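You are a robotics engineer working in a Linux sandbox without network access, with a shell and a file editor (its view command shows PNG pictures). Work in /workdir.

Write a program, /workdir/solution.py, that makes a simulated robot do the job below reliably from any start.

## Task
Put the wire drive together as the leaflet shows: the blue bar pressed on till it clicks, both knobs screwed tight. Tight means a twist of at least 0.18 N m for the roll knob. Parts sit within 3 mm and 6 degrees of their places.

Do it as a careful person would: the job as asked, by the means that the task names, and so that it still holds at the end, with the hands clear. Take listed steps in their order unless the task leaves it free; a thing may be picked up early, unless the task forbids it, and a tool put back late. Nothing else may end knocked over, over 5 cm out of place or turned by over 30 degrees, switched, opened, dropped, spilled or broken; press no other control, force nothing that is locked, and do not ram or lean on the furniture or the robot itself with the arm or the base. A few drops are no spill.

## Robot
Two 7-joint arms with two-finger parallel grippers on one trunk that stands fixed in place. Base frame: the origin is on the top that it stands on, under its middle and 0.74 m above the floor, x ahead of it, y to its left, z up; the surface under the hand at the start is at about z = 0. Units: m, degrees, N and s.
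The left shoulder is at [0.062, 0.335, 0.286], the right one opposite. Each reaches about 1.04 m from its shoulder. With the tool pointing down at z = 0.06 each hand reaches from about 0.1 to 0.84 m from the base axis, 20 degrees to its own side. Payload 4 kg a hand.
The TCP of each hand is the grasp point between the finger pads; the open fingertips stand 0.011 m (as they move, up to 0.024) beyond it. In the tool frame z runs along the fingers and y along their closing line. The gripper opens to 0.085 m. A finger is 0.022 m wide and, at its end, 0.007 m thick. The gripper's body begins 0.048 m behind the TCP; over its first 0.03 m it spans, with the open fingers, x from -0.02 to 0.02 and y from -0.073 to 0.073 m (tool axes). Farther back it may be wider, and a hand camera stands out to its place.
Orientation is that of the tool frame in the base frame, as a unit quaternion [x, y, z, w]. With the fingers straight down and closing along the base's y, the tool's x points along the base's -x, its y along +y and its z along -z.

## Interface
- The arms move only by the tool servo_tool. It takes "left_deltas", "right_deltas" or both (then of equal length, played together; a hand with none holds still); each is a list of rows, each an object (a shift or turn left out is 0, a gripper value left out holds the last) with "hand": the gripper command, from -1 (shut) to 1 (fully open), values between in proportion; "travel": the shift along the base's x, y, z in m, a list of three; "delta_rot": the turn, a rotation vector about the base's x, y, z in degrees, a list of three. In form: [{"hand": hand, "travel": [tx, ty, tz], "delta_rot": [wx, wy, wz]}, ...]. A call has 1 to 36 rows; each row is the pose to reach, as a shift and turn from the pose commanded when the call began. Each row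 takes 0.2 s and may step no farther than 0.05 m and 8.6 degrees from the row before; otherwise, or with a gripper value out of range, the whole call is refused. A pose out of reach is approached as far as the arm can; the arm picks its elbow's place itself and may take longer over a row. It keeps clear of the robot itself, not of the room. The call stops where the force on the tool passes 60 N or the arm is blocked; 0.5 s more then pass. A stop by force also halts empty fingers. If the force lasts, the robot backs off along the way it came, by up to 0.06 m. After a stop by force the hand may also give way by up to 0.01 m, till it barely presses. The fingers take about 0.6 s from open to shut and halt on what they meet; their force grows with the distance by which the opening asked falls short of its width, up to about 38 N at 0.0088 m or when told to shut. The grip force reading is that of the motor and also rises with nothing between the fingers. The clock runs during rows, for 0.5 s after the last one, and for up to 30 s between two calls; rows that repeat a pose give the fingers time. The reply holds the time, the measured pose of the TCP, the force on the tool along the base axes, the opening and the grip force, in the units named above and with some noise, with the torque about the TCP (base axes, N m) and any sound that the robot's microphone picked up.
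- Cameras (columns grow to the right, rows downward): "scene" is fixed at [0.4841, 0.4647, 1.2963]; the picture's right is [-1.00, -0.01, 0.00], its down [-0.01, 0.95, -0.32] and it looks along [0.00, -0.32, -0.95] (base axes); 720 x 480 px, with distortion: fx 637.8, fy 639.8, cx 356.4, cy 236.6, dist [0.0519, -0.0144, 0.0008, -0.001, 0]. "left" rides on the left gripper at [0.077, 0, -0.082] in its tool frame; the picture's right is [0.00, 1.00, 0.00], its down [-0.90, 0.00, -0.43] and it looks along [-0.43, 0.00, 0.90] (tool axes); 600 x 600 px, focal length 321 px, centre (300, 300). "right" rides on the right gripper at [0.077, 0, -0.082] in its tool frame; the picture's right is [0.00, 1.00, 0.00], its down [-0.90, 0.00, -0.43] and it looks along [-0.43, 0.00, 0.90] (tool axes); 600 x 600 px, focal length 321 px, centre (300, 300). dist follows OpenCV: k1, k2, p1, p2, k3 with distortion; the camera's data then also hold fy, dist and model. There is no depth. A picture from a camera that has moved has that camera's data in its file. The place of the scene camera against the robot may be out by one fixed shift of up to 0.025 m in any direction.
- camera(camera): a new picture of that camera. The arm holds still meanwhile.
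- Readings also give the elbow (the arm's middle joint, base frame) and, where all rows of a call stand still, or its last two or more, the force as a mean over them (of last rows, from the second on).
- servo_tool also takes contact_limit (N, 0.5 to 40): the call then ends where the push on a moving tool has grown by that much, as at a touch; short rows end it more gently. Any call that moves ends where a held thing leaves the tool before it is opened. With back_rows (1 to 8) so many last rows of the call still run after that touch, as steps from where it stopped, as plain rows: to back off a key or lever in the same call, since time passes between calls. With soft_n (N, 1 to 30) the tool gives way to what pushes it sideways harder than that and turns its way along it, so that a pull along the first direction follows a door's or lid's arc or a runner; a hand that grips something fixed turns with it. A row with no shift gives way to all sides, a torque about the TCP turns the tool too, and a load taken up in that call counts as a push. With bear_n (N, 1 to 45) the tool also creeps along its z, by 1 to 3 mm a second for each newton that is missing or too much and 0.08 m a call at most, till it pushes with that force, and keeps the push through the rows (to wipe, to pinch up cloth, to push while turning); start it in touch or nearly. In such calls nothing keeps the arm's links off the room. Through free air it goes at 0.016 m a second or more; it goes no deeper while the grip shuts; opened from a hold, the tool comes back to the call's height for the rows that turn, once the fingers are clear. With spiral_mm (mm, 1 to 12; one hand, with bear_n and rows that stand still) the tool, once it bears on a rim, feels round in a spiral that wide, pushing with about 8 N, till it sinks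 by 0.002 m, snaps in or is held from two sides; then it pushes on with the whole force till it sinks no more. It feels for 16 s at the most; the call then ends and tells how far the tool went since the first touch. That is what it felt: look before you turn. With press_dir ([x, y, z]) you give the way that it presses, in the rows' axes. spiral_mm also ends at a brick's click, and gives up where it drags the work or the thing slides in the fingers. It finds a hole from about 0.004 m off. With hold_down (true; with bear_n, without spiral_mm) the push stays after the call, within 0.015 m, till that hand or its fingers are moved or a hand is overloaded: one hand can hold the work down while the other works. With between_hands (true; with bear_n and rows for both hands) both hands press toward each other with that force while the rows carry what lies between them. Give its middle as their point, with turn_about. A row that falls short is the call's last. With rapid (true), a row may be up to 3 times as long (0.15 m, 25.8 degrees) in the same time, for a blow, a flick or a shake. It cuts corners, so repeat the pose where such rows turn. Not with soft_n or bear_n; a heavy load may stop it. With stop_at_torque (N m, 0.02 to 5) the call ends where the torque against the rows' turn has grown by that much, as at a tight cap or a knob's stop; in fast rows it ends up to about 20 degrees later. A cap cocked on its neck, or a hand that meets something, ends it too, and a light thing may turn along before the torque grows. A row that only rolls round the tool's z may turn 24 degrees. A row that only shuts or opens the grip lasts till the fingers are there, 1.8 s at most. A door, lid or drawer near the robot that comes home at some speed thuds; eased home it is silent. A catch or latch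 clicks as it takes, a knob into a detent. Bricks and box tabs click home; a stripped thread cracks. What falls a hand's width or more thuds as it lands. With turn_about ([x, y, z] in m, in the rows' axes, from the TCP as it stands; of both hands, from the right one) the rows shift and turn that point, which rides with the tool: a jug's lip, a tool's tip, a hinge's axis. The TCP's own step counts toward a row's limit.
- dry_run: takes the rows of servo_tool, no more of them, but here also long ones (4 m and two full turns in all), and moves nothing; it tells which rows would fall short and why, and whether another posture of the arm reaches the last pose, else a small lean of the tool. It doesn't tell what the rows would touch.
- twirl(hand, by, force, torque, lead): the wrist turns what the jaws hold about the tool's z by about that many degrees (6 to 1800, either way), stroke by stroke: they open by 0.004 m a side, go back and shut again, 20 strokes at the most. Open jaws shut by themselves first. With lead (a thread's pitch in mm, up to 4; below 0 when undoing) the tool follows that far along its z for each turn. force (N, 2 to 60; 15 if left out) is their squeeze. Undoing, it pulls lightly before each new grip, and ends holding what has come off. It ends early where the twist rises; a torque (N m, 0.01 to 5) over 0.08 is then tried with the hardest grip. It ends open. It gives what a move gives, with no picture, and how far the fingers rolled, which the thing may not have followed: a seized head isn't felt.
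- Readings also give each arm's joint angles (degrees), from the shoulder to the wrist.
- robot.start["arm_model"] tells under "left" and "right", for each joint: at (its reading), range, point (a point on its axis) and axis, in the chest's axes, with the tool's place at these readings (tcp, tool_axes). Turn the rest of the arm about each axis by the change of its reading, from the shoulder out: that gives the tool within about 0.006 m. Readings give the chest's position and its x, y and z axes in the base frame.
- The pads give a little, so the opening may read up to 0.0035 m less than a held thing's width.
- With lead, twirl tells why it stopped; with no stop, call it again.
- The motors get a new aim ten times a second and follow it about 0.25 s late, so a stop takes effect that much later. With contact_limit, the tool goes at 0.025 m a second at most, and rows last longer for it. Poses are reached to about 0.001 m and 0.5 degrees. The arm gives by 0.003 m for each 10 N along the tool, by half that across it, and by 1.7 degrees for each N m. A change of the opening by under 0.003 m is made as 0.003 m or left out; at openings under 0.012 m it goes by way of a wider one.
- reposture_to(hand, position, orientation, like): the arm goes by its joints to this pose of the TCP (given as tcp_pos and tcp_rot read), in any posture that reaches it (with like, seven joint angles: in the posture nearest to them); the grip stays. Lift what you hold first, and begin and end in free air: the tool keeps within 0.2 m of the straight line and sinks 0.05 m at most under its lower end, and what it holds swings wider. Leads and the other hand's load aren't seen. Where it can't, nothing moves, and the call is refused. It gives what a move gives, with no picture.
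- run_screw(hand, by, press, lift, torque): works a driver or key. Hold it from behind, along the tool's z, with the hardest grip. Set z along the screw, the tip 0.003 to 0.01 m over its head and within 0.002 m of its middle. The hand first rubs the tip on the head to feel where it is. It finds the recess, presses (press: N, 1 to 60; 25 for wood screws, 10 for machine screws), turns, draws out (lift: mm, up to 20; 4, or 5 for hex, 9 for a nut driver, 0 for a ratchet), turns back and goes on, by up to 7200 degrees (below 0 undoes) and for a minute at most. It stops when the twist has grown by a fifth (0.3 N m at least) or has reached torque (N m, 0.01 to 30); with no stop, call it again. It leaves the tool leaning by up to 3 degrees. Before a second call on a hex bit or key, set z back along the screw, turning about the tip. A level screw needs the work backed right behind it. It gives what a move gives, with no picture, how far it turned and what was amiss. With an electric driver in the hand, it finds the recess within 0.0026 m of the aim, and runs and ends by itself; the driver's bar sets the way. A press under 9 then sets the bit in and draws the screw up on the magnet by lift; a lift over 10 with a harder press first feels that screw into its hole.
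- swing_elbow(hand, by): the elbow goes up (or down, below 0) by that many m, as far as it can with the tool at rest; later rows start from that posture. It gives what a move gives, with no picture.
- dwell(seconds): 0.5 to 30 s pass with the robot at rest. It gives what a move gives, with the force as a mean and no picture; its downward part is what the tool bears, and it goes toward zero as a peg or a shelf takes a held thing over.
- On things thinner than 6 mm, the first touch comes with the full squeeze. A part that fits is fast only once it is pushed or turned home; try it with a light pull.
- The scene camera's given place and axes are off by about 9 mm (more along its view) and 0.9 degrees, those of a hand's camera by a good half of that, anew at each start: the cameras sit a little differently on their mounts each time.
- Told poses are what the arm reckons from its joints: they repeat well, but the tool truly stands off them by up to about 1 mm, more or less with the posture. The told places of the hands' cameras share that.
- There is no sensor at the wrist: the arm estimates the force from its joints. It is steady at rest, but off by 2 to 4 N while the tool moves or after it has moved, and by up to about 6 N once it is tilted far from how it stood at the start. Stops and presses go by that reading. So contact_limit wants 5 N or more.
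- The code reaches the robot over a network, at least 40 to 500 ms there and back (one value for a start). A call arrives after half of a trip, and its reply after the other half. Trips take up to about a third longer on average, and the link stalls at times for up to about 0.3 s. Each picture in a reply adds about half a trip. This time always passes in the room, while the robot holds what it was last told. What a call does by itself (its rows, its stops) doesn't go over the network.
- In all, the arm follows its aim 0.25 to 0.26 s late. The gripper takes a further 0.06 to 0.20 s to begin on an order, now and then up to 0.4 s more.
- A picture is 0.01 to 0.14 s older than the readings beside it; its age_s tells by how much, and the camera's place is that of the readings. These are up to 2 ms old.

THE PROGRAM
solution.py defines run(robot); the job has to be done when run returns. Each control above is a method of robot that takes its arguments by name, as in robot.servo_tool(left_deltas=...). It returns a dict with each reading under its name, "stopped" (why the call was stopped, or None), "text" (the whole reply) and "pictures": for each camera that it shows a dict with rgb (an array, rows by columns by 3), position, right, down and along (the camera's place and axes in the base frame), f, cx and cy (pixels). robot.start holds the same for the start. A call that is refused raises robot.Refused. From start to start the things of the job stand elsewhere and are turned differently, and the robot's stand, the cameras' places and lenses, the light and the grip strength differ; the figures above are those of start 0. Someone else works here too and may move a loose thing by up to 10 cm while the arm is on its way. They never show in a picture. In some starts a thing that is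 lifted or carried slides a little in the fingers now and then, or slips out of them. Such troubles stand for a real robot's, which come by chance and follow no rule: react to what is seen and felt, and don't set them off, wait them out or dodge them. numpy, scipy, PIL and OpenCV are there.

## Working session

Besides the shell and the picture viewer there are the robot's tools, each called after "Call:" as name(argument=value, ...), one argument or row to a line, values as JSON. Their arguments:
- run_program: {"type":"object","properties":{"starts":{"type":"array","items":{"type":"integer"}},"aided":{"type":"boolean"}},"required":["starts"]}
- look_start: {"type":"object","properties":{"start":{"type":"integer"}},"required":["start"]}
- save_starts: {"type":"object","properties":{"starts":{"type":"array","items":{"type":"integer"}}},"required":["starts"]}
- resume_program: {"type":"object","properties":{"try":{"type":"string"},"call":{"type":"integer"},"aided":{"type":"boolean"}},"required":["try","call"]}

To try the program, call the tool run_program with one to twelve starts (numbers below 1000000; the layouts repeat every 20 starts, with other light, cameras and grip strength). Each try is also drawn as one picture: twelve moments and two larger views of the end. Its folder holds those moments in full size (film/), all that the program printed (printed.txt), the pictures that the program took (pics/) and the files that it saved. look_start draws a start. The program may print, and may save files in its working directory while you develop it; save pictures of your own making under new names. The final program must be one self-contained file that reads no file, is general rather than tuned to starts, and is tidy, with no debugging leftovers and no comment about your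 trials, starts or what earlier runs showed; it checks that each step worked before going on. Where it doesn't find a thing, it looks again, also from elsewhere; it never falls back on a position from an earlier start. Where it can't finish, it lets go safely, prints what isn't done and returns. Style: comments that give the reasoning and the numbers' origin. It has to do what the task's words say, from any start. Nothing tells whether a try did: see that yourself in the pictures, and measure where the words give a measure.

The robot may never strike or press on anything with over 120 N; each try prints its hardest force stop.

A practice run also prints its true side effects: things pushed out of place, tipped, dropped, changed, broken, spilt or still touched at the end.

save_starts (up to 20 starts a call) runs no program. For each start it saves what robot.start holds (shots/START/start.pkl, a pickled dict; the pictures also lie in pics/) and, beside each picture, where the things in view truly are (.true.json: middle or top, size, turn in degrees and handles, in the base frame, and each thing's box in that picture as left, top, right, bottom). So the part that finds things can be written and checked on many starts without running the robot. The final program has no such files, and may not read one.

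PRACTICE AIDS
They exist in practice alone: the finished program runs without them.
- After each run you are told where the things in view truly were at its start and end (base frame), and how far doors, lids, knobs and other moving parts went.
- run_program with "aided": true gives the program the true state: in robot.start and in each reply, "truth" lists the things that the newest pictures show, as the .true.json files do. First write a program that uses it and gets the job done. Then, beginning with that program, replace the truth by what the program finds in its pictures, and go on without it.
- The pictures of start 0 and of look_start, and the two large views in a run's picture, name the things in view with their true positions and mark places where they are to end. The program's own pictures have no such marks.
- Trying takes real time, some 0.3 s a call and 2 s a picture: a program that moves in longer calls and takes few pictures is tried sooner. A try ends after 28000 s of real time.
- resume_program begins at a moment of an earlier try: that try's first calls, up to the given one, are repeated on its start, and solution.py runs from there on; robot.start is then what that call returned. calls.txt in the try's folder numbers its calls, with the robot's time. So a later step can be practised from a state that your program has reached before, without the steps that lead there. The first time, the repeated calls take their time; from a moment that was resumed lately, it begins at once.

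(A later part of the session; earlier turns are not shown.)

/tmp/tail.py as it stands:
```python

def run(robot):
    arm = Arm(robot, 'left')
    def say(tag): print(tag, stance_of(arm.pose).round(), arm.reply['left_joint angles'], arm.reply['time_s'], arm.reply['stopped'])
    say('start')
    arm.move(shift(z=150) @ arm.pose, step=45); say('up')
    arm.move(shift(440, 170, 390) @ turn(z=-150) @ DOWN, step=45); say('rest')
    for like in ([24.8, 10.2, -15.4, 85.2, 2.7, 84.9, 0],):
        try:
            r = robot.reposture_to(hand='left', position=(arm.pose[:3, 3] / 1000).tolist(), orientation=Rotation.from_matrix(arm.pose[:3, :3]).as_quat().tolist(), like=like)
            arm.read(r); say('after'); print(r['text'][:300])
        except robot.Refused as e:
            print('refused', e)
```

```bash
cd /workdir; cat src/d_plan.py
```

```text
# ---------------------------------------------------------------------------- the table

class Bench:
    """What stands on the table, as far as it has been seen."""

    def __init__(self, housing, leaflet, length):
        self.fitted, self.loose = [], []
        self.unseen = np.zeros((0, 3))  # places that a search has still to look at
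        self.place(housing, leaflet, length)

    def place(self, housing, leaflet, length):
        self.housing, self.leaflet = housing, leaflet
        self.board = leaflet_solids(leaflet, length)
        self.fixed_points = np.vstack([solid.skin(10) for solid in self.board + STAND]
                                      + [solid.skin(4) for solid in placed(HOUSING.solids, housing)])

    def fixtures(self):
        return (self.board + STAND + placed(HOUSING.solids, self.housing, 3)
                + [solid for part in self.fitted for solid in part.solids(2)])

    def solids(self, *left_out):
        return placed(HOUSING.solids, self.housing) + [solid for part in self.fitted + self.loose
                                                       if part not in left_out for solid in part.solids()]

    def obstacles(self, *left_out):
        """Points on everything that the hand must not touch."""
        return np.vstack([self.fixed_points] + [apply(part.pose, part.kind.skin)
                                                for part in self.fitted + self.loose if part not in left_out])

    def update(self, view):
        """Take in the loose parts that a picture shows, and return them."""
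        tints = Tints(view, self.fixtures())
        seen = spot_parts(view, tints, self.fixtures())
        for old in list(self.loose):
            twin = next((new for new in seen if new.overlaps(old)), None)
            body = view.silhouette(old.solids(-1)) > 0
            if (twin is None or twin.kind is not old.kind) and body.sum() > 100 and not old.is_perched:
                # Where the colours fail, the edges may still show it where it was.
                again, borne_out = traced_part(view, old.kind, old.pose, self.fixtures())
                if borne_out > 0.7 and again.trust > (twin.trust if twin else 0):
                    seen, twin = [new for new in seen if new is not twin] + [again], again
            if twin is None:
                if body.sum() > 20 and tints.table[body].mean() > 0.7:
                    self.loose.remove(old)
            elif twin.trust > 0.7 * old.trust:
                self.loose.remove(old)
            else:
                seen.remove(twin)
        self.loose += seen
        shown = view.inside(view.project(self.unseen), 30) & (view.detail_at(self.unseen) > 0.8)
        shown &= ~hidden_by(placed(self.fixtures(), np.eye(4), 8) + view.hand(8), self.unseen, view.eye)
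        self.unseen = self.unseen[~shown]
        return seen

    def begin_search(self):
        """Count all places as unseen where a part may lie within reach."""
        places = np.array([(x, y, 10.0) for x in range(80, 1000, 30) for y in range(-480, 500, 30)])
        self.unseen = places[room_from(self.fixtures(), places) > 3]

    def free_spots(self):
        """Places with room for a part and the fingers.

        They lie between things that stand on the table, so they are surely on it too.
        """
        standing = [(0, 0), (60, 335), (60, -335), self.housing[:2, 3], self.leaflet[:2, 3]]
        outline = cv2.convexHull(np.float32(standing))
        obstacles = self.obstacles()
        obstacles = obstacles[obstacles[:, 2] < 100, :2]
        return [(x, y) for x in range(0, 900, 25) for y in range(-500, 500, 25)
                if cv2.pointPolygonTest(outline, (x, y), True) > 20
                and norm(obstacles - (x, y), axis=1).min() > 60]


# ---------------------------------------------------------------------------- planning

STAND_OFF = 70.0   # the last look at a part is taken from so far back
PICK_GAP = 10.0    # the fingers come down so much wider than the part
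NARROW_GAP = 5.0   # or so much where there is little room, as on the housing
SWEEP_LENGTH = 50.0  # makes room for a finger and its heel
LOOSE_HEIGHT = 31.0  # the tallest part; one may stand anywhere, unseen

# The tool's pose on a part, the part's width there, and the tool's pose that then seats the
# part: None if the grasp is only good for moving it to a free spot.
Grasp = namedtuple('Grasp', 'tool width home gap', defaults=[PICK_GAP])
# Where the shut fingertips meet a part, and the way that they then slide it: from behind, or by its top.
Sweep = namedtuple('Sweep', 'tool way is_on_top')
# A part in the fingers, with its pose in the tool's frame and the support for that pose.
Load = namedtuple('Load', 'kind pose width support')


@functools.lru_cache(maxsize=64)
def hand_solids(width, gap):
    """The hand as it opens by a gap round a width. The palm, known less well, counts as 4 mm larger."""
    solids = finger_solids(width + gap, fingertip(width)) + placed(PALM, np.eye(4), 4)
    return solids, np.vstack([solid.corners() for solid in solids])


def clearance(tool, width, gap, obstacles, load=None, floor=0.0):
    """The least distance from the hand and its load to the obstacles and the floor."""
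    solids, corners = hand_solids(width, gap)
    if load:
        solids = solids + placed(load.kind.solids, load.pose)
        corners = np.vstack([corners, apply(load.pose, load.kind.corners)])
    local = apply(inv(tool), obstacles)
    local = local[((local > corners.min(0) - 20) & (local < corners.max(0) + 20)).all(1)]
    return min([20, apply(tool, corners)[:, 2].min() - floor]
               + [solid.distance(local).min() for solid in solids if len(local)])


def lean_of(tool):
    return angle_between(tool[:3, 2], -UP)


def closing_along(line):
    """The yaw that lays y along a level line."""
    return turn(z=np.degrees(np.arctan2(-line[0], line[1])))


def purchase(pinch, in_tool):
    """How far inside the rims of both pads a part is touched."""
    tip, depths = fingertip(pinch.width), []
    for face in pinch.faces:
        x, _, z = apply(in_tool, face).T
        depths.append(np.minimum(PAD_HALF_WIDTH - np.abs(x), tip - z).max())
    return min(depths)


def landing(load):
    """The tool's pose that puts its load down at the origin, as nearly upright as it can, or None.

    The pads must be level and the hand clear of the table. The tool may lean by 60 degrees,
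    but past 46 a roll is rather let go at a slant.
    """
    def flaws(tool):
        part = tool @ load.pose
        return load.kind.quarter_turns(part), tool[2, 2] > -0.69, -abs(part[2, 2])

    tools = load.kind.lyings @ inv(load.pose)
    corners = hand_solids(load.width, PICK_GAP)[1]
    tools = [tool for tool in tools[(tools[:, 2, 2] < -0.49) & (np.abs(tools[:, 2, 1]) < 0.1)]
             if apply(tool, corners)[:, 2].min() > 1]
    return min(tools, key=flaws, default=None)


def released(load, tool):
    return Part(load.kind, load.kind.settled(tool @ load.pose))


class Planner:
    """Chooses grasps, viewpoints and routes for one arm."""

    def __init__(self, arm, bench):
        self.arm, self.bench = arm, bench
        self.failed = []  # tool poses that did not work out; others are tried first

    def failures(self, tool):
        return sum(apart(tool, old) < 15 and norm(turn_of(inv(old) @ tool)) < 25 for old in self.failed)

    def effort(self, tool):
        """Lower for an upright tool with its wrist in mid-range, and near its present yaw."""
        swing = abs(self.arm.stance(tool)[5] - self.arm.stance()[5])
        roll = abs(self.arm.roll_at(tool))
        return 3 * lean_of(tool) + max(roll - 90, 0) + 0.3 * swing + 150 * self.failures(tool)

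    def holds(self, kind, seat):
        """Grasps, given in a part's frame, in which the hand can seat it; each with a cost."""
        obstacles, found = self.bench.obstacles(*(part for part in self.bench.loose if part.is_perched)), []
        for (line, width, _), offset in itertools.product(kind.pinches, kind.offsets):
            hold = closing_along(line) @ shift(offset, 0, kind.tips + fingertip(width)) @ DOWN
            tool = seat @ hold
            if line[2] == 0 and self.arm.reaches(tool, shift(z=80) @ tool):
                room = clearance(tool, width, NARROW_GAP, obstacles)
                if room > 1.2:
                    cost = 60 * max(2.8 - room, 0) + 2 * abs(offset)
                    found.append((cost + max(abs(self.arm.roll_at(tool)) - 90, 0), Grasp(hold, width, tool)))
        return found

    def best(self, options, part):
        """The cheapest of (cost, grasp) options that has room; tight ones come last."""
        obstacles = self.bench.obstacles(part)
        options = [(cost + self.effort(grasp.tool), grasp) for cost, grasp in options
                   if self.arm.reaches(grasp.tool, grasp.tool @ shift(z=-STAND_OFF))
                   and self.failures(grasp.tool) < 2]
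        options.sort(key=lambda option: option[0])
        rooms, given = {}, set()
        for gap, least in ((PICK_GAP, 4), (PICK_GAP, 1), (NARROW_GAP, 0.5)):
            for _, grasp in options:
                key = grasp.tool.round(2).tobytes()
                if (key, gap) not in rooms:
                    # The fingertips come near the table on purpose, so it counts as lower.
                    rooms[key, gap] = min(clearance(grasp.tool @ shift(z=-back), grasp.width, gap, obstacles, floor=-2)
                                          for back in (0, STAND_OFF / 3, STAND_OFF))
                if rooms[key, gap] > least and key not in given:
                    given.add(key)
                    yield grasp._replace(gap=gap)

    def direct_grasps(self, part, holds):
        turns = [turn(z=yaw) for yaw in range(0, 360, part.kind.period or 10)]
        return self.best([(cost, hold._replace(tool=part.pose @ same @ hold.tool))
                          for cost, hold in holds for same in turns], part)

    def free_grasps(self, part, righting):
        """Grasps with a leaning tool, for giving a part a quarter turn or just moving it."""
        kind, options = part.kind, []
        turns_left = 2 if part.is_perched else kind.quarter_turns(part.pose) - righting
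        leans = (35, 40, 45, 50, 55) if righting and not kind.is_roll else (0, 15, 30, 45, 55)
        pitches = set(np.outer(leans, (-1, 1)).flat)
        offsets = (0, -22, 22, -35, 35) if kind is BAR else (0, -5, 5, -8, 8, -11, 11)
        lifts = range(0, 21, 4) if part.is_perched else (0,)
        waist = kind.waist if righting or kind is KNOB else 0
        for pinch in kind.pinches:
            closing = part.pose[:3, :3] @ pinch.line
            if abs(closing[2]) > (0.6 if part.is_perched else 0.09):
                continue
            frame = closing_along(closing) @ turn(x=np.degrees(np.arcsin(closing[2])) * part.is_perched)
            middle = apply(part.pose, waist * (UP - pinch.line[2] * pinch.line))
            for pitch, offset, lift in itertools.product(pitches, offsets, lifts):
                axes = frame @ turn(y=pitch) @ DOWN
                # The pads' square ends are centred on this point; their corners stay off the table.
                point = middle + apply(frame, np.array([offset, 0, lift]))
                point[2] = max(point[2], 3 + PAD_HALF_WIDTH * (abs(axes[2, 0]) + abs(axes[2, 2])))
                tool = shift(*point) @ axes @ shift(z=PAD_HALF_WIDTH - fingertip(pinch.width))
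                load = Load(kind, inv(tool) @ part.pose, pinch.width, 0)
                depth = purchase(pinch, load.pose)
                after = landing(load) if depth > 3 and self.arm.reaches(tool) else None
                if after is not None and kind.quarter_turns(after @ load.pose) <= turns_left:
                    cost = 4 * lean_of(after) + 3 * abs(offset) + 15 * max(8 - depth, 0)
                    options.append((cost, Grasp(tool, pinch.width, None)))
        return self.best(options, part)

    def onward_grasps(self, part, holds):
        """Grasps that take a part to its seat or, if it is not upright, a quarter turn nearer to that."""
        if part.is_perched:
            return iter(())
        return self.direct_grasps(part, holds) if part.is_upright() else self.free_grasps(part, True)

    def resting_places(self, load, holds):
        """Poses of the tool that set the load down on a free spot, as nearly upright as it can.

        With `holds`, the part must then lie so that the next grasp can take it onward.
        """
        obstacles, down = self.bench.obstacles(), landing(load)
        # Best is a spot in the middle of the arm's reach, near by, and not on the other arm's side.
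        spots = sorted(self.bench.free_spots(),
                       key=lambda spot: abs(norm(spot - self.arm.shoulder[:2]) - 520)
                       + 0.3 * norm(spot - self.arm.pose[:2, 3]) + max(-self.arm.outward * spot[1], 0))
        for spot in spots[:40] if down is not None else ():
            tools = [shift(*spot) @ turn(z=yaw) @ down for yaw in range(0, 360, 20)]
            tools = [tool for tool in tools if self.arm.reaches(tool, tool @ shift(z=-STAND_OFF))]
            for tool in sorted(tools, key=self.effort):
                if clearance(tool, load.width, PICK_GAP, obstacles, load, floor=-8) > 7 and (
                        not holds or next(self.onward_grasps(released(load, tool), holds), None)):
                    yield tool
                    break

    def grasp(self, part, holds):
        """The best way to take a part onward, or else to a better place on the table."""
        for grasp in itertools.chain(itertools.islice(self.onward_grasps(part, holds), 6),
                                     itertools.islice(self.free_grasps(part, False), 6)):
            load = Load(part.kind, inv(grasp.tool) @ part.pose, grasp.width, 0)
            if grasp.home is not None or next(self.resting_places(load, holds), None) is not None:
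                return grasp
        return None

    def ways_out(self, part):
        """Level ways that bring a part into the open without running into anything, best first."""
        others = self.bench.board + STAND + self.bench.solids(part)
        skin, ways = apply(part.pose, part.kind.skin), []
        for way in SWEEP_LENGTH * circle(24):
            first, *on_the_way, last = (room_from(others, skin + share * way).min() for share in np.linspace(0, 1, 9))
            overlap = max(min(first, 0) - min(*on_the_way, last), 0)
            ways.append((10 * overlap - min(last, 50) + 0.2 * way @ unit(part.pose[:3, 3] - self.arm.shoulder), way))
        return sorted(ways, key=lambda way: way[0])[:8]

    def sweeps(self, part):
        """Ways to slide a part that there is no room to grip, best first."""
        skin, middle, touches = apply(part.pose, part.kind.skin), part.pose[:3, 3], []
        top = skin[skin[:, 2] > skin[:, 2].max() - 1]
        # What stands tall or on a round side would shoot out from under the fingertips.
        is_steady = np.ptp(skin[:, 2]) < 20
        for cost, way in self.ways_out(part):
            behind = middle + unit(way) * ((skin - middle) @ unit(way)).min()
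            touches += [(cost + back / 2, np.r_[behind[:2], height] - back * unit(way), way, False)
                        for back in (6, 14, 22) for height in (skin[:, 2].min() + 3, middle[2])]
            leading = top[np.argsort(top @ way)[[len(top) // 2, -len(top) // 6]]]
            touches += [(cost + (15 if is_steady else 60), point + 0.2 * (top.mean(0) - point), way, True)
                        for point in leading]
        tools = [turn(*lean * axis) @ turn(z=yaw) @ DOWN for lean in (0, 15, 30, 45)
                 for axis in circle(8 if lean else 1) for yaw in range(0, 360, 30)]
        options = []
        for axes in tools:
            lowest = np.r_[np.clip(-10 * axes[2, :2], -1, 1) * [PAD_HALF_WIDTH, 7.5], fingertip(0)]
            if self.arm.reaches(shift(*middle) @ axes @ shift(*-lowest)):
                options += [(cost + lean_of(axes) / 2, Sweep(shift(*point) @ axes @ shift(*-lowest), way, is_on_top))
                            for cost, point, way, is_on_top in touches]
        obstacles = self.bench.obstacles(part)
        for _, sweep in sorted(options, key=lambda option: option[0]):
            tool, end = sweep.tool, shift(*sweep.way) @ sweep.tool
            path = [tool, shift(*sweep.way / 2) @ tool, end,
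                    *(pose @ shift(z=-back) for pose in (tool, end) for back in (STAND_OFF / 3, STAND_OFF))]
            if (all(clearance(pose, 0, 0, obstacles) > 1.5 for pose in path)
                    and (sweep.is_on_top or clearance(tool, 0, 0, skin) > 2)
                    and self.arm.reaches(*path) and not self.failures(tool)):
                yield sweep

    def sight(self, tool, part):
        """How good a view the camera has of a part, up to 1; of the guide, it should include the bush."""
        eye = apply(tool, CAMERA)
        is_side_on = part.kind is GUIDE and abs(unit(apply(inv(part.pose), eye))[0]) < 0.3
        hidden = hidden_by(self.bench.fixtures(), apply(part.pose, 0.8 * part.kind.skin), eye)
        is_flat = unit(eye - part.pose[:3, 3])[2] < 0.5
        return 1 - hidden.mean() - 0.25 * is_side_on - 0.5 * is_flat - 0.3 * self.failures(tool)

    def vantages(self, point, distance, leans=(0, 20, 40)):
        """Poses from which the hand, open or shut, points at a point and its camera sees it, best first."""
        outward = unit(np.cross(point - self.arm.shoulder, UP))
        tools = [shift(*point) @ turn(*lean * outward) @ turn(z=yaw) @ DOWN @ shift(z=-distance)
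                 for lean in leans for yaw in range(0, 360, 30)]
        obstacles = self.bench.obstacles()
        return [tool for tool in sorted(filter(self.arm.reaches, tools), key=self.effort)
                if min(clearance(tool, 0, gap, obstacles, floor=LOOSE_HEIGHT) for gap in (25, FULLY_OPEN)) > 10
                and not hidden_by(self.bench.board + STAND, point[None], apply(tool, CAMERA))[0]]

    def flank_views(self):
        """Poses from which the camera sees the housing's flanks and under its plate, from each corner."""
        for x, y in ((80, 60), (-80, 60), (-80, -90), (80, -90)):
            corner = apply(self.bench.housing, np.array([x, y, 20.0]))
            outside = apply(self.bench.housing, np.array([3 * x, 3 * y, 200.0]))
            tools = self.vantages(corner, 140, (0, 20))
            yield from sorted(tools, key=lambda tool: norm(apply(tool, CAMERA) - outside))[:1]

    def routes(self, goal, load):
        """Clear ways to the goal, the lowest first: up, across, and down.

        Where the camera would swing into the leaflet, the way bends out in front of it, or the
        turning is done before or after.
        """
        start, end = self.arm.stance(), self.arm.stance(goal)
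        obstacles, rooms = self.bench.obstacles(), {}

        def room_at(pose, floor):
            key = (pose.round(1).tobytes(), floor)
            if key not in rooms:
                is_reached = self.arm.roll_at(pose) < np.inf
                rooms[key] = clearance(pose, self.arm.opening, 0, obstacles, load, floor) if is_reached else -99
            return rooms[key]

        def is_clear(stances, room, floor, step=25):
            return all(room_at(pose, floor) >= room for pose in between(stances, step, 12))

        def top(stance, height):
            """The end of a clear way up: straight, back along the tool, or flatter still."""
            pose, climb = pose_of(stance), max(height - stance[2], 0)
            for slant in (0, 1, 2):
                way = climb * (UP + slant * (pose[:3, 2] / pose[2, 2] - UP))
                if is_clear([stance, stance + np.r_[way, 0, 0, 0]], min(room_at(pose, -9) - 1, 2), -9, 10):
                    return stance + np.r_[way, 0, 0, 0]
            return None

        if norm(end[:2] - start[:2]) < 15 and is_clear([start, end], 5, 0, 10):
            yield [start, end]
        lowest = min(start[2], end[2])
        for height in np.arange(lowest, max(lowest, 300) + 1, 15):
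            first, last = top(start, height), top(end, height)
            if first is None:  # a part that is hooked on something can still only leave upward
                first = np.r_[start[:2], height, start[3:]]
            if last is None or room_at(pose_of(last), LOOSE_HEIGHT) < 10:
                continue
            for bend, shares in itertools.product((0, 80, 160), ((0.5, 0.5), (0, 1), (1, 1), (0, 0))):
                middle = (first + last)[:5] / 2 - bend * np.r_[self.bench.leaflet[:3, 1], 0, 0]
                across = [first, *(np.r_[middle, start[5] + share * (end - start)[5]] for share in shares), last]
                if is_clear(across, 10, LOOSE_HEIGHT):
                    yield [start, *across, end]
```

```bash
cd /workdir; sed -n 1,260p src/e_job.py
```

```text
# ---------------------------------------------------------------------------- the job

PITCH = 1.25   # of the studs' M8 thread
KNOB_WIDTH = KNOB.pinches[0].width
TIGHT = 0.18   # N m, as the task asks
ALOFT = 390.0  # at this height the fingers pass 100 mm over the leaflet


class Job:
    def __init__(self, robot):
        self.arms = [Arm(robot, side) for side in ('left', 'right')]
        self.arm, self.bench, self.planner, self.load = self.arms[0], None, None, None
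        self.bare = []  # close pictures of the housing before anything was put on it
        self.vain_searches = 0
        self.is_guide_in_doubt = False

    def do(self):
        self.set_up()
        for kind in KINDS:
            self.is_guide_in_doubt |= kind is BAR  # the last chance to get at it
            for seat in kind.seats:
                self.install(kind, self.bench.housing @ seat)
        self.mind_guide()

    def wanted(self, kind):
        """How many parts of a kind are still to be fitted."""
        return len(kind.seats) - sum(part.kind is kind for part in (self.bench.fitted if self.bench else []))

    # -- getting to know the table

    def set_up(self):
        """Find the leaflet and the housing, choose the working hand, and calibrate its camera."""
        views, leaflet, length = self.survey()
        self.arm, spare = sorted(self.arms, key=lambda arm: apply(inv(leaflet), arm.shoulder)[1])
        # The spare hand swings out round its shoulder, which leaves its wrist's roll as it is.
        swing = turn(z=20 * spare.outward - spare.heading(spare.pose))
        spare.move(shift(*spare.shoulder) @ swing @ shift(*-spare.shoulder) @ spare.pose, step=45)
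        for guess in find_housing(views, leaflet_solids(leaflet, length)):
            self.bench = Bench(guess, leaflet, length)
            self.planner = Planner(self.arm, self.bench)
            # Errors of the camera's seat show between views from different sides and heights.
            close_ups, sightings = [], []
            for view in self.circle(apply(guess, 60 * UP), (220, 90, 90, 90, 90, 220)):
                sighting, borne_out = housing_in(view, guess)
                if borne_out > 0.55:
                    close_ups.append(view)
                    sightings.append(sighting)
            if len(close_ups) < 3:
                continue
            mount, housing, supports = calibrate(close_ups, sightings)
            if np.median(supports) > 0.7:
                self.arm.mount = mount
                views = [view for view in views if view.arm is self.arm] + close_ups
                self.bench.place(housing, trace_leaflet(views, leaflet), LEAFLET_LENGTH)
                flanks = [self.arm.look() for tool in self.planner.flank_views() if self.travel(tool)]
                self.bare = [view for view in close_ups if view.tool[2, 3] < 200] + flanks
                for view in views + flanks:
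                    self.bench.update(view)
                return
        raise Unfinished('the housing was not found')

    def survey(self):
        """Pictures from both hands, and the leaflet's pose and length."""
        views = []
        for arm in self.arms:
            arm.move(shift(*arm.pose[:2, 3], ALOFT) @ DOWN, step=45)
            arm.grip(FULLY_OPEN)
        for stops in ([(580, 170), (440, 170), (300, 170)], [(360, 240), (500, 130), (230, 130)]):
            for arm in self.arms:
                for x, y in stops:
                    arm.move(shift(x, y * arm.outward, ALOFT) @ DOWN, step=45)
                    views.append(arm.look())
            leaflet = find_leaflet(views)
            if leaflet:
                return views, *leaflet
        raise Unfinished('the leaflet was not found, so the arm cannot keep clear of it')

    def circle(self, point, distances):
        """Pictures of a point from these heights over it, from sides as different as can be."""
        views = []
        for distance in distances:
            tools = self.planner.vantages(point, distance, (0,))
            tools.sort(key=lambda tool: -round(min(
                [90] + [angle_between(tool[:3, 0], view.tool[:3, 0]) for view in views
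                        if apart(tool, view.tool) < 20]) / 30))
            if any(self.travel(tool) for tool in tools[:3]):
                views.append(self.arm.look())
        return views

    # -- moving about

    def travel(self, goal, *onward):
        """Go to a pose by a clear route from which the arm can go onward; tells whether there was one."""
        # Leaning far, the wrist may bend over to its other side, where its roll is half a turn out.
        if self.arm.bend < 0 and not self.load:
            aloft = self.planner.vantages(np.array([440, 170 * self.arm.outward, 0]), ALOFT, (0,))
            if any(self.take_route(tool) for tool in aloft):
                with contextlib.suppress(Setback):
                    self.arm.reposture()
        return self.take_route(goal, onward)

    def take_route(self, goal, onward=()):
        for route in itertools.islice(self.planner.routes(goal, self.load), 6):
            if self.arm.can_follow(going_on(route, onward)):
                if not self.arm.follow(route, 30 if self.load else 45):
                    self.check_load()
                    raise Setback('the arm was stopped on its way')
                return True
        return False

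    def go(self, goal):
        if not self.travel(goal):
            raise Setback('there is no clear way')

    def rise(self, distance):
        self.arm.move(shift(z=distance) @ self.arm.pose, step=15)

    def look_at(self, point, distance, part=None):
        """The loose parts in a new picture of a place; none if it cannot be looked at."""
        tools = self.planner.vantages(point, distance)
        if part:
            tools.sort(key=lambda tool: -round(5 * self.planner.sight(tool, part)))
        if any(self.travel(tool) for tool in tools[:3]):
            return self.bench.update(self.arm.look())
        return []

    # -- taking a part

    def known(self, kind):
        return [part for part in self.bench.loose if part.kind is kind]

    def search_housing(self, kind):
        """Unless all loose parts of a kind have been seen well, look for one that fell on the housing."""
        if sum(part.trust > 0.6 for part in self.known(kind)) >= self.wanted(kind):
            return
        self.arm.grip(FULLY_OPEN)
        pairs = [(before, self.arm.look()) for before in self.bare if self.travel(before.tool)]
        for _, view in pairs:
            self.bench.update(view)
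        part = pairs and perched_part(pairs, kind, self.bench.housing, self.bench.solids(), self.bench.fixtures())
        if part:
            self.bench.loose.append(part)

    def find(self, kind, seat, holds):
        """The part of that kind to take next; searches the table if none is known."""
        self.bench.begin_search()
        while not self.known(kind):
            places = self.bench.unseen
            if not len(places):
                self.vain_searches += 1
                raise (Setback if self.vain_searches < 3 else Unfinished)(f'no {kind.name} was found')
            place = places[np.argmin(norm(places - self.arm.pose[:3, 3], axis=1) + 2 * norm(places - seat[:3, 3], axis=1))]
            self.bench.unseen = places[norm(places - place, axis=1) > 60]
            self.look_at(place, 200 - 40 * self.vain_searches, Part(kind, shift(*place[:2]) @ kind.rests[0]))
        known = sorted(self.known(kind), key=lambda part: (not part.is_perched, apart(part.pose, seat)))
        return next((part for part in known[:-1] if part.is_perched or self.planner.grasp(part, holds)), known[-1])

    def confirm(self, part, seen):
        """The part as a close picture has just shown it; someone may have moved it."""
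        if part in self.bench.loose:
            self.bench.loose.remove(part)
        same = [new for new in seen if new.kind is part.kind and apart(new.pose, part.pose) < 120]
        if not same:
            self.planner.failed.append(self.arm.pose)
            raise Setback(f'the {part.kind.name} is not where it was')
        return min(same, key=lambda new: apart(new.pose, part.pose))

    def approach(self, part, holds):
        """Bring the open hand over a part, planning anew on what it sees; the grasp is None if there is no room."""
        is_confirmed = part.is_perched  # such a part has just been seen from all sides
        for _ in range(6):
            grasp = self.planner.grasp(part, holds)
            stand_off = grasp and grasp.tool @ shift(z=-STAND_OFF)
            is_in_view = grasp and not part.is_perched and self.planner.sight(stand_off, part) > 0.8
            if not is_confirmed and not is_in_view:
                part, is_confirmed = self.confirm(part, self.look_at(part.pose[:3, 3], 90, part)), True
                continue
            if grasp is None:
                return part, None
            self.arm.grip(grasp.width + grasp.gap)
            left = inv(self.arm.pose) @ stand_off
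            if is_confirmed and norm(left[:3, 3]) < 15 and norm(turn_of(left)) < 25:
                return part, grasp
            if not self.travel(stand_off, grasp.tool):
                self.planner.failed.append(grasp.tool)
            elif is_in_view:
                part, is_confirmed = self.confirm(part, self.bench.update(self.arm.look())), True
            else:
                return part, grasp
        raise Setback(f'no way to take the {part.kind.name} was found')

    def take(self, part, grasp):
        """Close the fingers on a part, measure how it sits in them, and lift it off the table."""
        kind = part.kind
        self.arm.move(grasp.tool @ shift(z=-55), grasp.tool, step=5, contact_limit=10)
        # The arm gives by 3 mm for 10 N, so falling short tells of a lighter touch, too.
        arrived = not self.arm.reply['stopped'] and apart(self.arm.pose, grasp.tool) < 2.2
        self.bench.loose.remove(part)
        if arrived:
            self.arm.grip(0)
        if not arrived or not self.grips(grasp.width):
            self.arm.grip(grasp.width + grasp.gap)
            self.arm.move(grasp.tool @ shift(z=-STAND_OFF), step=15)
            self.planner.failed.append(grasp.tool)
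            raise Setback(f'the fingers missed the {kind.name}')
        # The pads centre the part and may turn it, but one on the table still stands on it.
        view = self.arm.look()
        centred = view.tool @ shift(y=-(inv(view.tool) @ part.pose)[1, 3]) @ inv(view.tool) @ part.pose
        if part.is_perched:
            pose, borne_out = fit_pose([view], kind, centred, (2, 1, 1, 1, 4, 1), axes=view.tool)
        else:
            spread = (2, 2, 0.2, 0, 0, 4 if part.is_upright() else 0.5)
            pose, borne_out = fit_pose([view], kind, squared_up(view, kind, centred), spread)
        self.load = Load(kind, inv(view.tool) @ pose, self.arm.opening, borne_out)

    def sweep(self, part):
        """Slide a part out of a tight place with the shut fingertips, and see where it has got to."""
        self.arm.grip(0)
        for tool, way, is_on_top in itertools.islice(self.planner.sweeps(part), 6):
            if self.travel(tool @ shift(z=-STAND_OFF), tool, shift(*way) @ tool):
                break
        else:
            raise Setback(f'there is no room to grip or slide the {part.kind.name}')
        self.planner.failed.append(tool)  # if it takes a second sweep, that should be another one
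        self.bench.loose.remove(part)
        self.arm.move(tool @ shift(z=-50), tool, step=4, contact_limit=6)
        if is_on_top:
            self.arm.move(self.arm.pose, shift(*way) @ self.arm.pose, step=4, bear_n=6, press_dir=[0, 0, -1])
        elif apart(self.arm.pose, tool) < 6:
            self.arm.move(shift(*way) @ self.arm.pose, step=4, contact_limit=10)
        self.arm.move(self.arm.pose @ shift(z=-STAND_OFF), step=15)
        self.look_at(part.pose[:3, 3] + way, 120, Part(part.kind, shift(*way) @ part.pose))
        self.search_housing(part.kind)

    def grips(self, width):
        """The pads give, so the opening may read up to 3.5 mm less than the part is wide."""
        return -4 < self.arm.opening - width < 2

    def check_load(self):
        if self.load and (not self.grips(self.load.width) or 'left the' in str(self.arm.reply['stopped'])):
            name, self.load = self.load.kind.name, None
            raise Setback(f'the {name} slipped out')

    def measure_load(self):
        """Check that the part is still in the fingers, and find how far it has slid there."""
        self.check_load()
        kind, view = self.load.kind, self.arm.look()
        others = [solid for part in self.bench.fitted for solid in part.solids()]
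        expected = view.tool @ self.load.pose
        pose, borne_out = fit_pose([view], kind, expected, (1, 0.5, 0.3, 0.5, 1, 1), others, view.tool)
        if borne_out < 0.85 * self.load.support:
            # Between flat pads a part can only slide along them and turn about their closing line.
            pivot = view.tool @ shift(*self.load.pose[:3, 3])
            slid = best_pose([view], kind, [pivot @ shift(x, 0, z) @ turn(y=pitch) @ inv(pivot) @ expected
                                            for pitch in range(-16, 17, 4) for x in range(-6, 7)
                                            for z in range(-8, 9)], others)
            pose, borne_out = max((pose, borne_out + 0.05),
                                  fit_pose([view], kind, slid, (2, 0.5, 2, 0.5, 4, 1), others, view.tool),
```

```bash
cd /workdir; sed -n 260,500p src/e_job.py; cat dev/tail.py
```

```text
                                  fit_pose([view], kind, slid, (2, 0.5, 2, 0.5, 4, 1), others, view.tool),
                                  key=lambda fit: fit[1])
        if borne_out < 0.5 * self.load.support:
            raise Setback(f'the {kind.name} sits awry in the fingers')
        self.load = self.load._replace(pose=inv(view.tool) @ pose)

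    def let_go(self, gap):
        self.arm.grip(self.load.width + gap)
        self.load = None

    def set_down(self, holds=None):
        """Put the load on a free spot of the table."""
        places = itertools.chain(*(itertools.islice(self.planner.resting_places(self.load, wish), 6)
                                   for wish in (holds, None)))
        for tool in places:
            if self.travel(shift(z=45) @ tool, tool, tool @ shift(z=-STAND_OFF)):
                break
        else:
            raise Setback(f'there is no place for the {self.load.kind.name}')
        self.check_load()
        self.arm.move(shift(z=-1) @ tool, step=3, contact_limit=6)
        self.check_load()
        self.bench.loose.append(released(self.load, tool))
        self.let_go(PICK_GAP)
        self.arm.move(self.arm.pose @ shift(z=-STAND_OFF), step=15)
        self.bench.update(self.arm.look())

    # -- putting a part in its place

    def home(self, seat, near):
        """The tool's pose that has the load on its seat, by the least turn from a given pose."""
        period, twist = self.load.kind.period, yaw_of(inv(seat) @ near @ self.load.pose)
        return seat @ turn(z=period * round(twist / period) if period else twist) @ inv(self.load.pose)

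    def insert(self, seat, home):
        """Carry the load over its seat and lower it; if it catches, feel for the way in."""
        kind = self.load.kind
        # It hovers so high that it clears the pins even if it has slid down in the fingers.
        hover = shift(z=PIN_TOP + 12 - (seat[2, 3] - kind.height / 2))
        self.go(hover @ self.home(seat, home))
        for attempt in range(3):
            self.measure_load()
            home = self.home(seat, home)
            if lean_of(home) > 12 or clearance(home, self.load.width, NARROW_GAP, self.bench.obstacles()) < 0.3:
                raise Setback(f'the {kind.name} has slid too far in the fingers')
            self.arm.move(shift(z=-3) @ hover @ home, shift(z=kind.entry + 3) @ home, step=3, contact_limit=8)
            self.check_load()
            self.arm.move(shift(z=kind.drop) @ home, step=2, contact_limit=8)
            # Once it is half way in it is caught, and finds the rest better without the fingers.
            caught = home[2, 3] + max((kind.entry + kind.drop) / 2, kind.drop + 2)
            if attempt and self.arm.pose[2, 3] > caught:
                self.arm.bear(8, spiral_mm=3)
            self.check_load()
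            if self.arm.pose[2, 3] < caught:
                return
            self.arm.move(hover @ home, step=8)
        raise Setback(f'the {kind.name} does not go into its place')

    def bring(self, kind, seat):
        """Fetch a part, by way of better spots if need be, to its seat; tells whether it needs no more."""
        for _ in range(8):
            if kind not in (GUIDE, KNOB) and not any(part.is_perched for part in self.bench.loose):
                self.mind_guide()
            holds = self.planner.holds(kind, seat)
            if not holds:
                raise Unfinished(f'there is no room for the fingers at the place of the {kind.name}')
            part, grasp = self.approach(self.find(kind, seat, holds), holds)
            if grasp is None:
                self.sweep(part)
                continue
            self.take(part, grasp)
            if grasp.home is None:
                self.set_down(holds)
                continue
            self.insert(seat, grasp.home)
            if kind is KNOB:
                self.load = None
                return self.run_down(seat)
            self.let_go(NARROW_GAP)
            self.rise(50)
            return kind is not BAR
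        raise Setback(f'the {kind.name} could not be stood within reach')

    def upright_tool(self, point):
        """The tool pointing down at a point, in its present yaw."""
        return pose_of(np.r_[point, 0, 0, self.arm.stance()[5]])

    def height_over(self, kind, seat):
        """How far over its seat the part stands; None if it is not there or sits awry.

        One picture cannot tell a millimetre of height from the part's play, so three are taken.
        """
        views = self.circle(seat[:3, 3], [70] * 3)
        if not views:
            raise Setback(f'the place of the {kind.name} cannot be looked at')
        others = [solid for part in self.bench.fitted for solid in part.solids()]
        others += placed(HOUSING.solids, self.bench.housing, -0.5)
        pose = best_pose(views, kind, [shift(z=z) @ seat for z in np.arange(-1, kind.entry + 3, 0.5)], others)
        pose, borne_out = fit_pose(views, kind, pose, (0.7, 0.7, 3, 2, 2, 3), others)
        off = inv(seat) @ pose
        if borne_out < 0.68 or norm(off[:2, 3]) > 2 or angle_between(off[:3, 2], UP) > 5:
            return None
        return off[2, 3]

    def press(self, kind, seat, height):
        """Press a part's top with the fingertips, the bar ever harder; tells whether it clicked."""
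        opening = 14 if kind in (DRIVE, PRESSURE) else 0  # astride the stud or pin
        self.arm.grip(opening)
        tool = self.upright_tool(seat[:3, 3] + (kind.height / 2 + fingertip(opening)) * UP)
        self.go(shift(z=height + 12) @ tool)
        clicks = self.arm.clicks
        self.arm.move(tool, step=2, contact_limit=6)
        for force in (30, 38, 45) if kind is BAR else (10,):  # push fits take up to 30 N
            if self.arm.clicks == clicks:
                self.arm.bear(force)
        self.arm.move(shift(z=40) @ tool, step=15)
        return self.arm.clicks > clicks

    def screw(self, seat, height):
        """Take hold of a knob that stands on its stud, and run it down; tells whether it is tight."""
        self.arm.grip(KNOB_WIDTH + PICK_GAP)
        tool = self.upright_tool(seat[:3, 3] + (height + KNOB.tips + fingertip(KNOB_WIDTH)) * UP)
        self.go(shift(z=25) @ tool)
        if not self.arm.move(tool, step=4, contact_limit=8):
            raise Setback('the fingers met something beside the knob')
        return self.run_down(seat)

    def run_down(self, seat):
        """Twirl the knob till the twist rises, then tighten it; tells whether it is tight."""
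        home = seat[2, 3] + KNOB.tips + fingertip(KNOB_WIDTH)
        tight = False
        for _ in range(5):  # a call ends after a minute, some 2.5 of the 6 turns
            # The fingertips circle over the bar, so they follow no more than a turn past home.
            turns = (self.arm.pose[2, 3] - home) / PITCH + 1
            if turns < 0.3:
                break
            self.arm.twirl(by=float(min(360 * turns, 1800)), force=15, torque=0.25, lead=PITCH)
            if self.arm.reply['stopped']:
                tight = 'twist' in self.arm.reply['stopped'] and self.tighten(np.r_[seat[:2, 3], home + 0.5])
                break
        self.rise(50)
        return tight

    def tighten(self, point):
        """Turn the knob on with the hardest grip till the pads slip on it; tells whether it is tight.

        They slip at about 0.3 N m, which does the thread no harm. One reading of the torque is
        good to 0.1 N m only, so many are averaged, and set against those with open fingers.
        """
        def twists(count):
            readings = []
            for _ in range(count):
                self.arm.move(self.arm.pose @ turn(z=6), stop_at_torque=0.7)
                readings.append(self.arm.twist)
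            return readings

        start = np.r_[point, 0, 0, self.arm.heading(self.arm.pose) + 180 + 75]
        self.arm.follow([self.arm.stance(), np.r_[point + 3 * UP, start[3:]], start], 3)
        idle = twists(9)
        self.arm.grip(0)
        gripping = twists(15)[3:]
        self.arm.grip(KNOB_WIDTH + PICK_GAP)
        return np.mean(gripping) - np.mean(idle) > TIGHT

    def install(self, kind, seat, may_be_there=False):
        """Bring one part to its seat and fasten it, going on each time from what pictures show."""
        height, fast, presses, trouble = None, kind not in (BAR, KNOB), 0, 'it does not stay in its place'
        for attempt in range(15):
            try:
                if may_be_there and not attempt:
                    pass
                elif height is None or presses == 2:  # what two presses do not seat is taken off again
                    if attempt or not self.known(kind):
                        self.search_housing(kind)
                    presses = 0
                    fast = self.bring(kind, seat)
                elif kind is KNOB:
                    fast = self.screw(seat, max(height, 0))
                else:
                    presses += 1
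                    fast = self.press(kind, seat, height) or fast
                height = self.height_over(kind, seat)
            except Setback as setback:
                self.is_guide_in_doubt |= kind is not GUIDE
                height, trouble = self.recover(kind, seat), setback
            if fast and height is not None and height < 1.5:
                self.bench.fitted.append(Part(kind, seat))
                return
        raise Unfinished(f'the {kind.name} could not be fitted: {trouble}')

    def mind_guide(self):
        """The guide only stands in a shallow socket, so after a mishap it is checked and put right."""
        if self.is_guide_in_doubt:
            self.is_guide_in_doubt = False
            guide = next(part for part in self.bench.fitted if part.kind is GUIDE)
            self.bench.fitted.remove(guide)
            self.install(GUIDE, guide.pose, may_be_there=True)

    def recover(self, kind, seat):
        """Get clear, put down what is held, and see where things are; returns the part's height over its seat."""
        where = self.arm.pose[:3, 3] * [1, 1, 0]
        with contextlib.suppress(Setback):
            if self.arm.pose[2, 3] < 130 and norm(where[:2] - self.bench.housing[:2, 3]) < 80:
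                self.rise(50)
            if self.load:
                self.set_down()
            elif norm(where[:2] - seat[:2, 3]) < 40:
                return self.height_over(kind, seat)
            else:
                self.look_at(where, 150)
        return None

    def withdraw(self):
        """Put down whatever is still held, at worst right where it is, and lift the hand clear."""
        with contextlib.suppress(Setback):
            if self.load:
                self.set_down()
        with contextlib.suppress(Setback):
            if self.load:
                self.arm.move(shift(z=-self.arm.pose[2, 3]) @ self.arm.pose, step=4, contact_limit=6)
                self.let_go(PICK_GAP)
            if self.planner:
                self.travel(self.upright_tool(np.r_[self.arm.pose[:2, 3], 250]))


def run(robot):
    job = Job(robot)
    try:
        job.do()
    except (Unfinished, Setback) as reason:
        print(f'Stopped: {reason}. Not done:', ', '.join(kind.name for kind in KINDS if job.wanted(kind)))
    job.withdraw()


# ============================================================================ DEV ONLY
import pickle, functools, time, traceback, zlib
np.set_printoptions(precision=1, suppress=True, linewidth=220)
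TRACE, TAPE, DEPTH = [], [], [0]
DEV = dict(DEVFLAGS)


def show(x):
    if isinstance(x, np.ndarray) and x.shape == (4, 4):
        if x[2, 2] < -0.3:
            return f'T{stance_of(x)}'
        return f'P{np.r_[x[:3, 3], turn_of(x)]}'
    if isinstance(x, Part): return f'<{x.kind.name} {show(x.pose)} d{x.trust:.1f}>'
    if isinstance(x, Kind): return x.name
    if isinstance(x, Grasp): return f'G({show(x.tool)} w{x.width:.0f}+{x.gap:.0f} {"stage" if x.home is None else "direct"})'
    if isinstance(x, Load): return f'L({x.pose[:3, 3].round(2).tolist()} {turn_of(x.pose @ DOWN)} w{x.width:.1f} s{x.support:.2f})'
    if isinstance(x, (list, tuple)):
        return '[' + ', '.join(show(y) for y in x) + ']' if len(x) < 10 else f'[{len(x)}]'
    if isinstance(x, float): return f'{x:.2f}'
    if isinstance(x, (View, Arm, Bench, Job)): return ''
    return str(x)


def note(*a):
    TRACE.append(f'{len(TAPE):3d} ' + '  ' * DEPTH[0] + ' '.join(map(str, a)))


def traced(owner, name, after=None, quiet=False):
    f = getattr(owner, name) if owner else globals()[name]
    @functools.wraps(f)
    def g(*a, **k):
        if not quiet: note(name, *[show(x) for x in a if not (isinstance(x, list) and x and isinstance(x[0], tuple))], k or '')
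        DEPTH[0] += 1; t0 = time.process_time()
        try:
            r = f(*a, **k)
        except Exception as e:
            if not getattr(e, 'noted', 0): note('!!', type(e).__name__, e); e.noted = 1
            raise
        finally:
            DEPTH[0] -= 1
        dt = time.process_time() - t0
        extra = after(a[0]) if after else ''
        if r is not None or extra: note(' ' + (name if quiet else '') + '->', show(r), extra, f'({dt:.0f}s cpu)' if dt > 3 else '')
        return r
    setattr(owner, name, g) if owner else globals().__setitem__(name, g)


def arm_state(a):
    r = a.reply
    return f"t{r['time_s']:.0f} {show(a.pose)} q7 {r[a.side + '_joint angles'][6]:.0f} w{a.opening:.1f} F{r[a.side + '_wrist_force']} Tz{r[a.side + '_torque'][2]} " + ' '.join(
        l[:110] for l in r['text'].split('\n') if not l.startswith(('left', 'right', 'chest', 'time_s')))


for n in 'install search_housing find approach look_at set_down insert press screw recover sweep'.split():
    if hasattr(Job, n): traced(Job, n)
for n in 'take measure_load'.split(): traced(Job, n, lambda j: show(j.load))
for n in 'height_over tighten'.split(): traced(Job, n, lambda j: '.', quiet=True)
for n in 'follow bear twirl reposture'.split(): traced(Arm, n, arm_state, quiet=True)
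traced(Arm, 'grip', lambda a: f'{a.opening:.1f}', quiet=True)
traced(Planner, 'grasp', lambda p: '.', quiet=True); traced(None, 'perched_part', lambda v: '.', quiet=True)
traced(Bench, 'update', quiet=True)
for n in 'find_leaflet trace_leaflet find_housing housing_in calibrate'.split(): traced(None, n, quiet=True)
_fit = fit_pose
def fit_pose(*a, **k):
    r = _fit(*a, **k)
    import sys
    if sys._getframe(1).f_code.co_name in ('take', 'measure_load', 'height_over'):
        d = inv(a[2]) @ r[0]
        note('fit', show(r[0]), 'moved', (r[0] - a[2])[:3, 3].round(2).tolist(), turn_of(d), f's{r[1]:.2f}')
    return r


class Recorder:
    def __init__(s, robot): s.robot, s.start, s.Refused = robot, robot.start, robot.Refused
    def __getattr__(s, name):
        def call(**k):
            r = getattr(s.robot, name)(**k)
            TAPE.append((name, k, {**r, 'pictures': {c: {**p, 'rgb': None} for c, p in r.get('pictures', {}).items()}}))
            if name == 'dry_run' and 'every row' not in r['text']: note('dry', r['text'][:200])
            if name == 'camera': note('pic')
            return r
        return call


if DEV.get('noscrew'):
    Job.run_down = lambda s, seat: (s.arm.twirl(by=240, force=15, torque=0.25, lead=PITCH), s.rise(50), True)[2]
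    _h = Job.height_over
    Job.height_over = lambda s, k, seat: (lambda h: 0.0 if k is KNOB and h is not None else h)(_h(s, k, seat))
if DEV.get('drop'):
    # test harness: lose the load somewhere on the way, once for each part of these kinds
    _follow, _dropped, _rng = Arm.follow, set(), np.random.default_rng(DEV.get('seed', 0) + int(time.time()))
    def follow(s, stances, step, **o):
        job = JOB[0]
        if job.load and step == 30 and sum(map(job.wanted, KINDS)) not in _dropped and job.load.kind.name[0] in DEV['drop'] and stances[-1][2] > 100:
            _dropped.add(sum(map(job.wanted, KINDS))); poses = between(stances, step)
            lo, hi = DEV.get('where', (0.15, 0.7)); far = np.array([norm(p[:2, 3] - stances[0][:2]) for p in poses]); k = int(np.argmax(far >= far[-1] * _rng.uniform(lo, hi))) + 1
            rows = s.rows(poses[:k][:32] + [poses[min(k, len(poses) - 1)]])
            rows[s.side + '_deltas'][-2]['hand'] = rows[s.side + '_deltas'][-1]['hand'] = 0.2
            s.read(s.robot.servo_tool(**rows)); s.grip(0); note('DROPPED', show(s.pose))
            return False
        return _follow(s, stances, step, **o)
    Arm.follow = follow
if DEV.get('litter'):
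    # test harness: drop one chosen part over the housing until it stays there, picture it, and stop
    _follow2, _rng2, _n = Arm.follow, np.random.default_rng(int(time.time() * 1000)), [0]
    _step = int(_rng2.choice(DEV['litter']))
    def follow2(s, stances, step, **o):
        job = JOB[0]
        if job.load and step == 30 and sum(map(job.wanted, KINDS)) <= 8 - _step and stances[-1][2] > 100 and norm(stances[-1][:2] - job.bench.housing[:2, 3]) < 70 and sum(map(job.wanted, KINDS)) not in _n:
            _n.append(sum(map(job.wanted, KINDS)))
            poses = between(stances, step); far = np.array([norm(p[:2, 3] - stances[-1][:2]) for p in poses]); k = int(np.argmax(far <= _rng2.uniform(*DEV.get('far', (8, 60))))) + 1
            if k > 30: _follow2(s, [s.stance()] + [stance_of(p, s.stance()[5]) for p in poses[:k - 20]], 29); poses = poses[k - 20:]; k = 20
            rows = s.rows(poses[:k] + [poses[min(k, len(poses) - 1)]])
            rows[s.side + '_deltas'][-2]['hand'] = rows[s.side + '_deltas'][-1]['hand'] = 2 * (job.load.width + 9) / 85 - 1
            s.read(s.robot.servo_tool(**rows)); s.grip(0); note('DROPPED', show(s.pose))
            if DEV.get('collect'):
                kind = job.load.kind; job.load = None; job.rise(50); s.grip(85); note('COLLECT', kind.name, sum(map(job.wanted, KINDS)))
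                for v in job.circle(apply(job.bench.housing, 60 * UP), (110,) * 4): job.bench.update(v)
                if len(job.known(kind)) < job.wanted(kind): raise Unfinished('collected')
                raise Setback('landed on the table')
            return False
        return _follow2(s, stances, step, **o)
    Arm.follow = follow2
if DEV.get('sweeps'):
    # test harness: the first look at each part finds no grasp, so that it is swept
    _approach, _sweeps, _swept = Job.approach, Planner.sweeps, set()
    def approach(s, part, holds):
        part, grasp = _approach(s, part, holds); n = sum(map(s.wanted, KINDS))
        if n not in _swept: _swept.add(n); return part, None
        return part, grasp
    Job.approach = approach
    def sweeps(s, part):
        for x in _sweeps(s, part):
            if x.is_on_top == (len(_swept) % 2 == int(JOB[0].bench.housing[0, 3]) % 2): note('SWEEP', show(x.tool), x.way, x.is_on_top); yield x
    Planner.sweeps = sweeps
JOB = []
_do = Job.do
Job.do = lambda s: (JOB.append(s), _do(s))[1]
_run = run
def run(robot):
    t0 = time.time()
    try:
        _run(Recorder(robot))
    except Exception:
        note(traceback.format_exc()); print(traceback.format_exc()[-600:])
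    finally:
        if 'REPLAY' not in globals():
            open('trace.txt', 'w').write('\n'.join(TRACE) + '\n')
            pickle.dump(({**robot.start, 'pictures': {}}, TAPE, TRACE, *([(JOB[0].arm.mount, JOB[0].bench.housing, JOB[0].bench.leaflet)] if JOB and JOB[0].bench else [])), open('log.pkl', 'wb'))
        print(f'{len(TAPE)} calls, {time.time() - t0:.0f} s;', list(dict.fromkeys(l.split('!! ')[1].replace('Setback ', '') for l in TRACE if '!! ' in l)))
```

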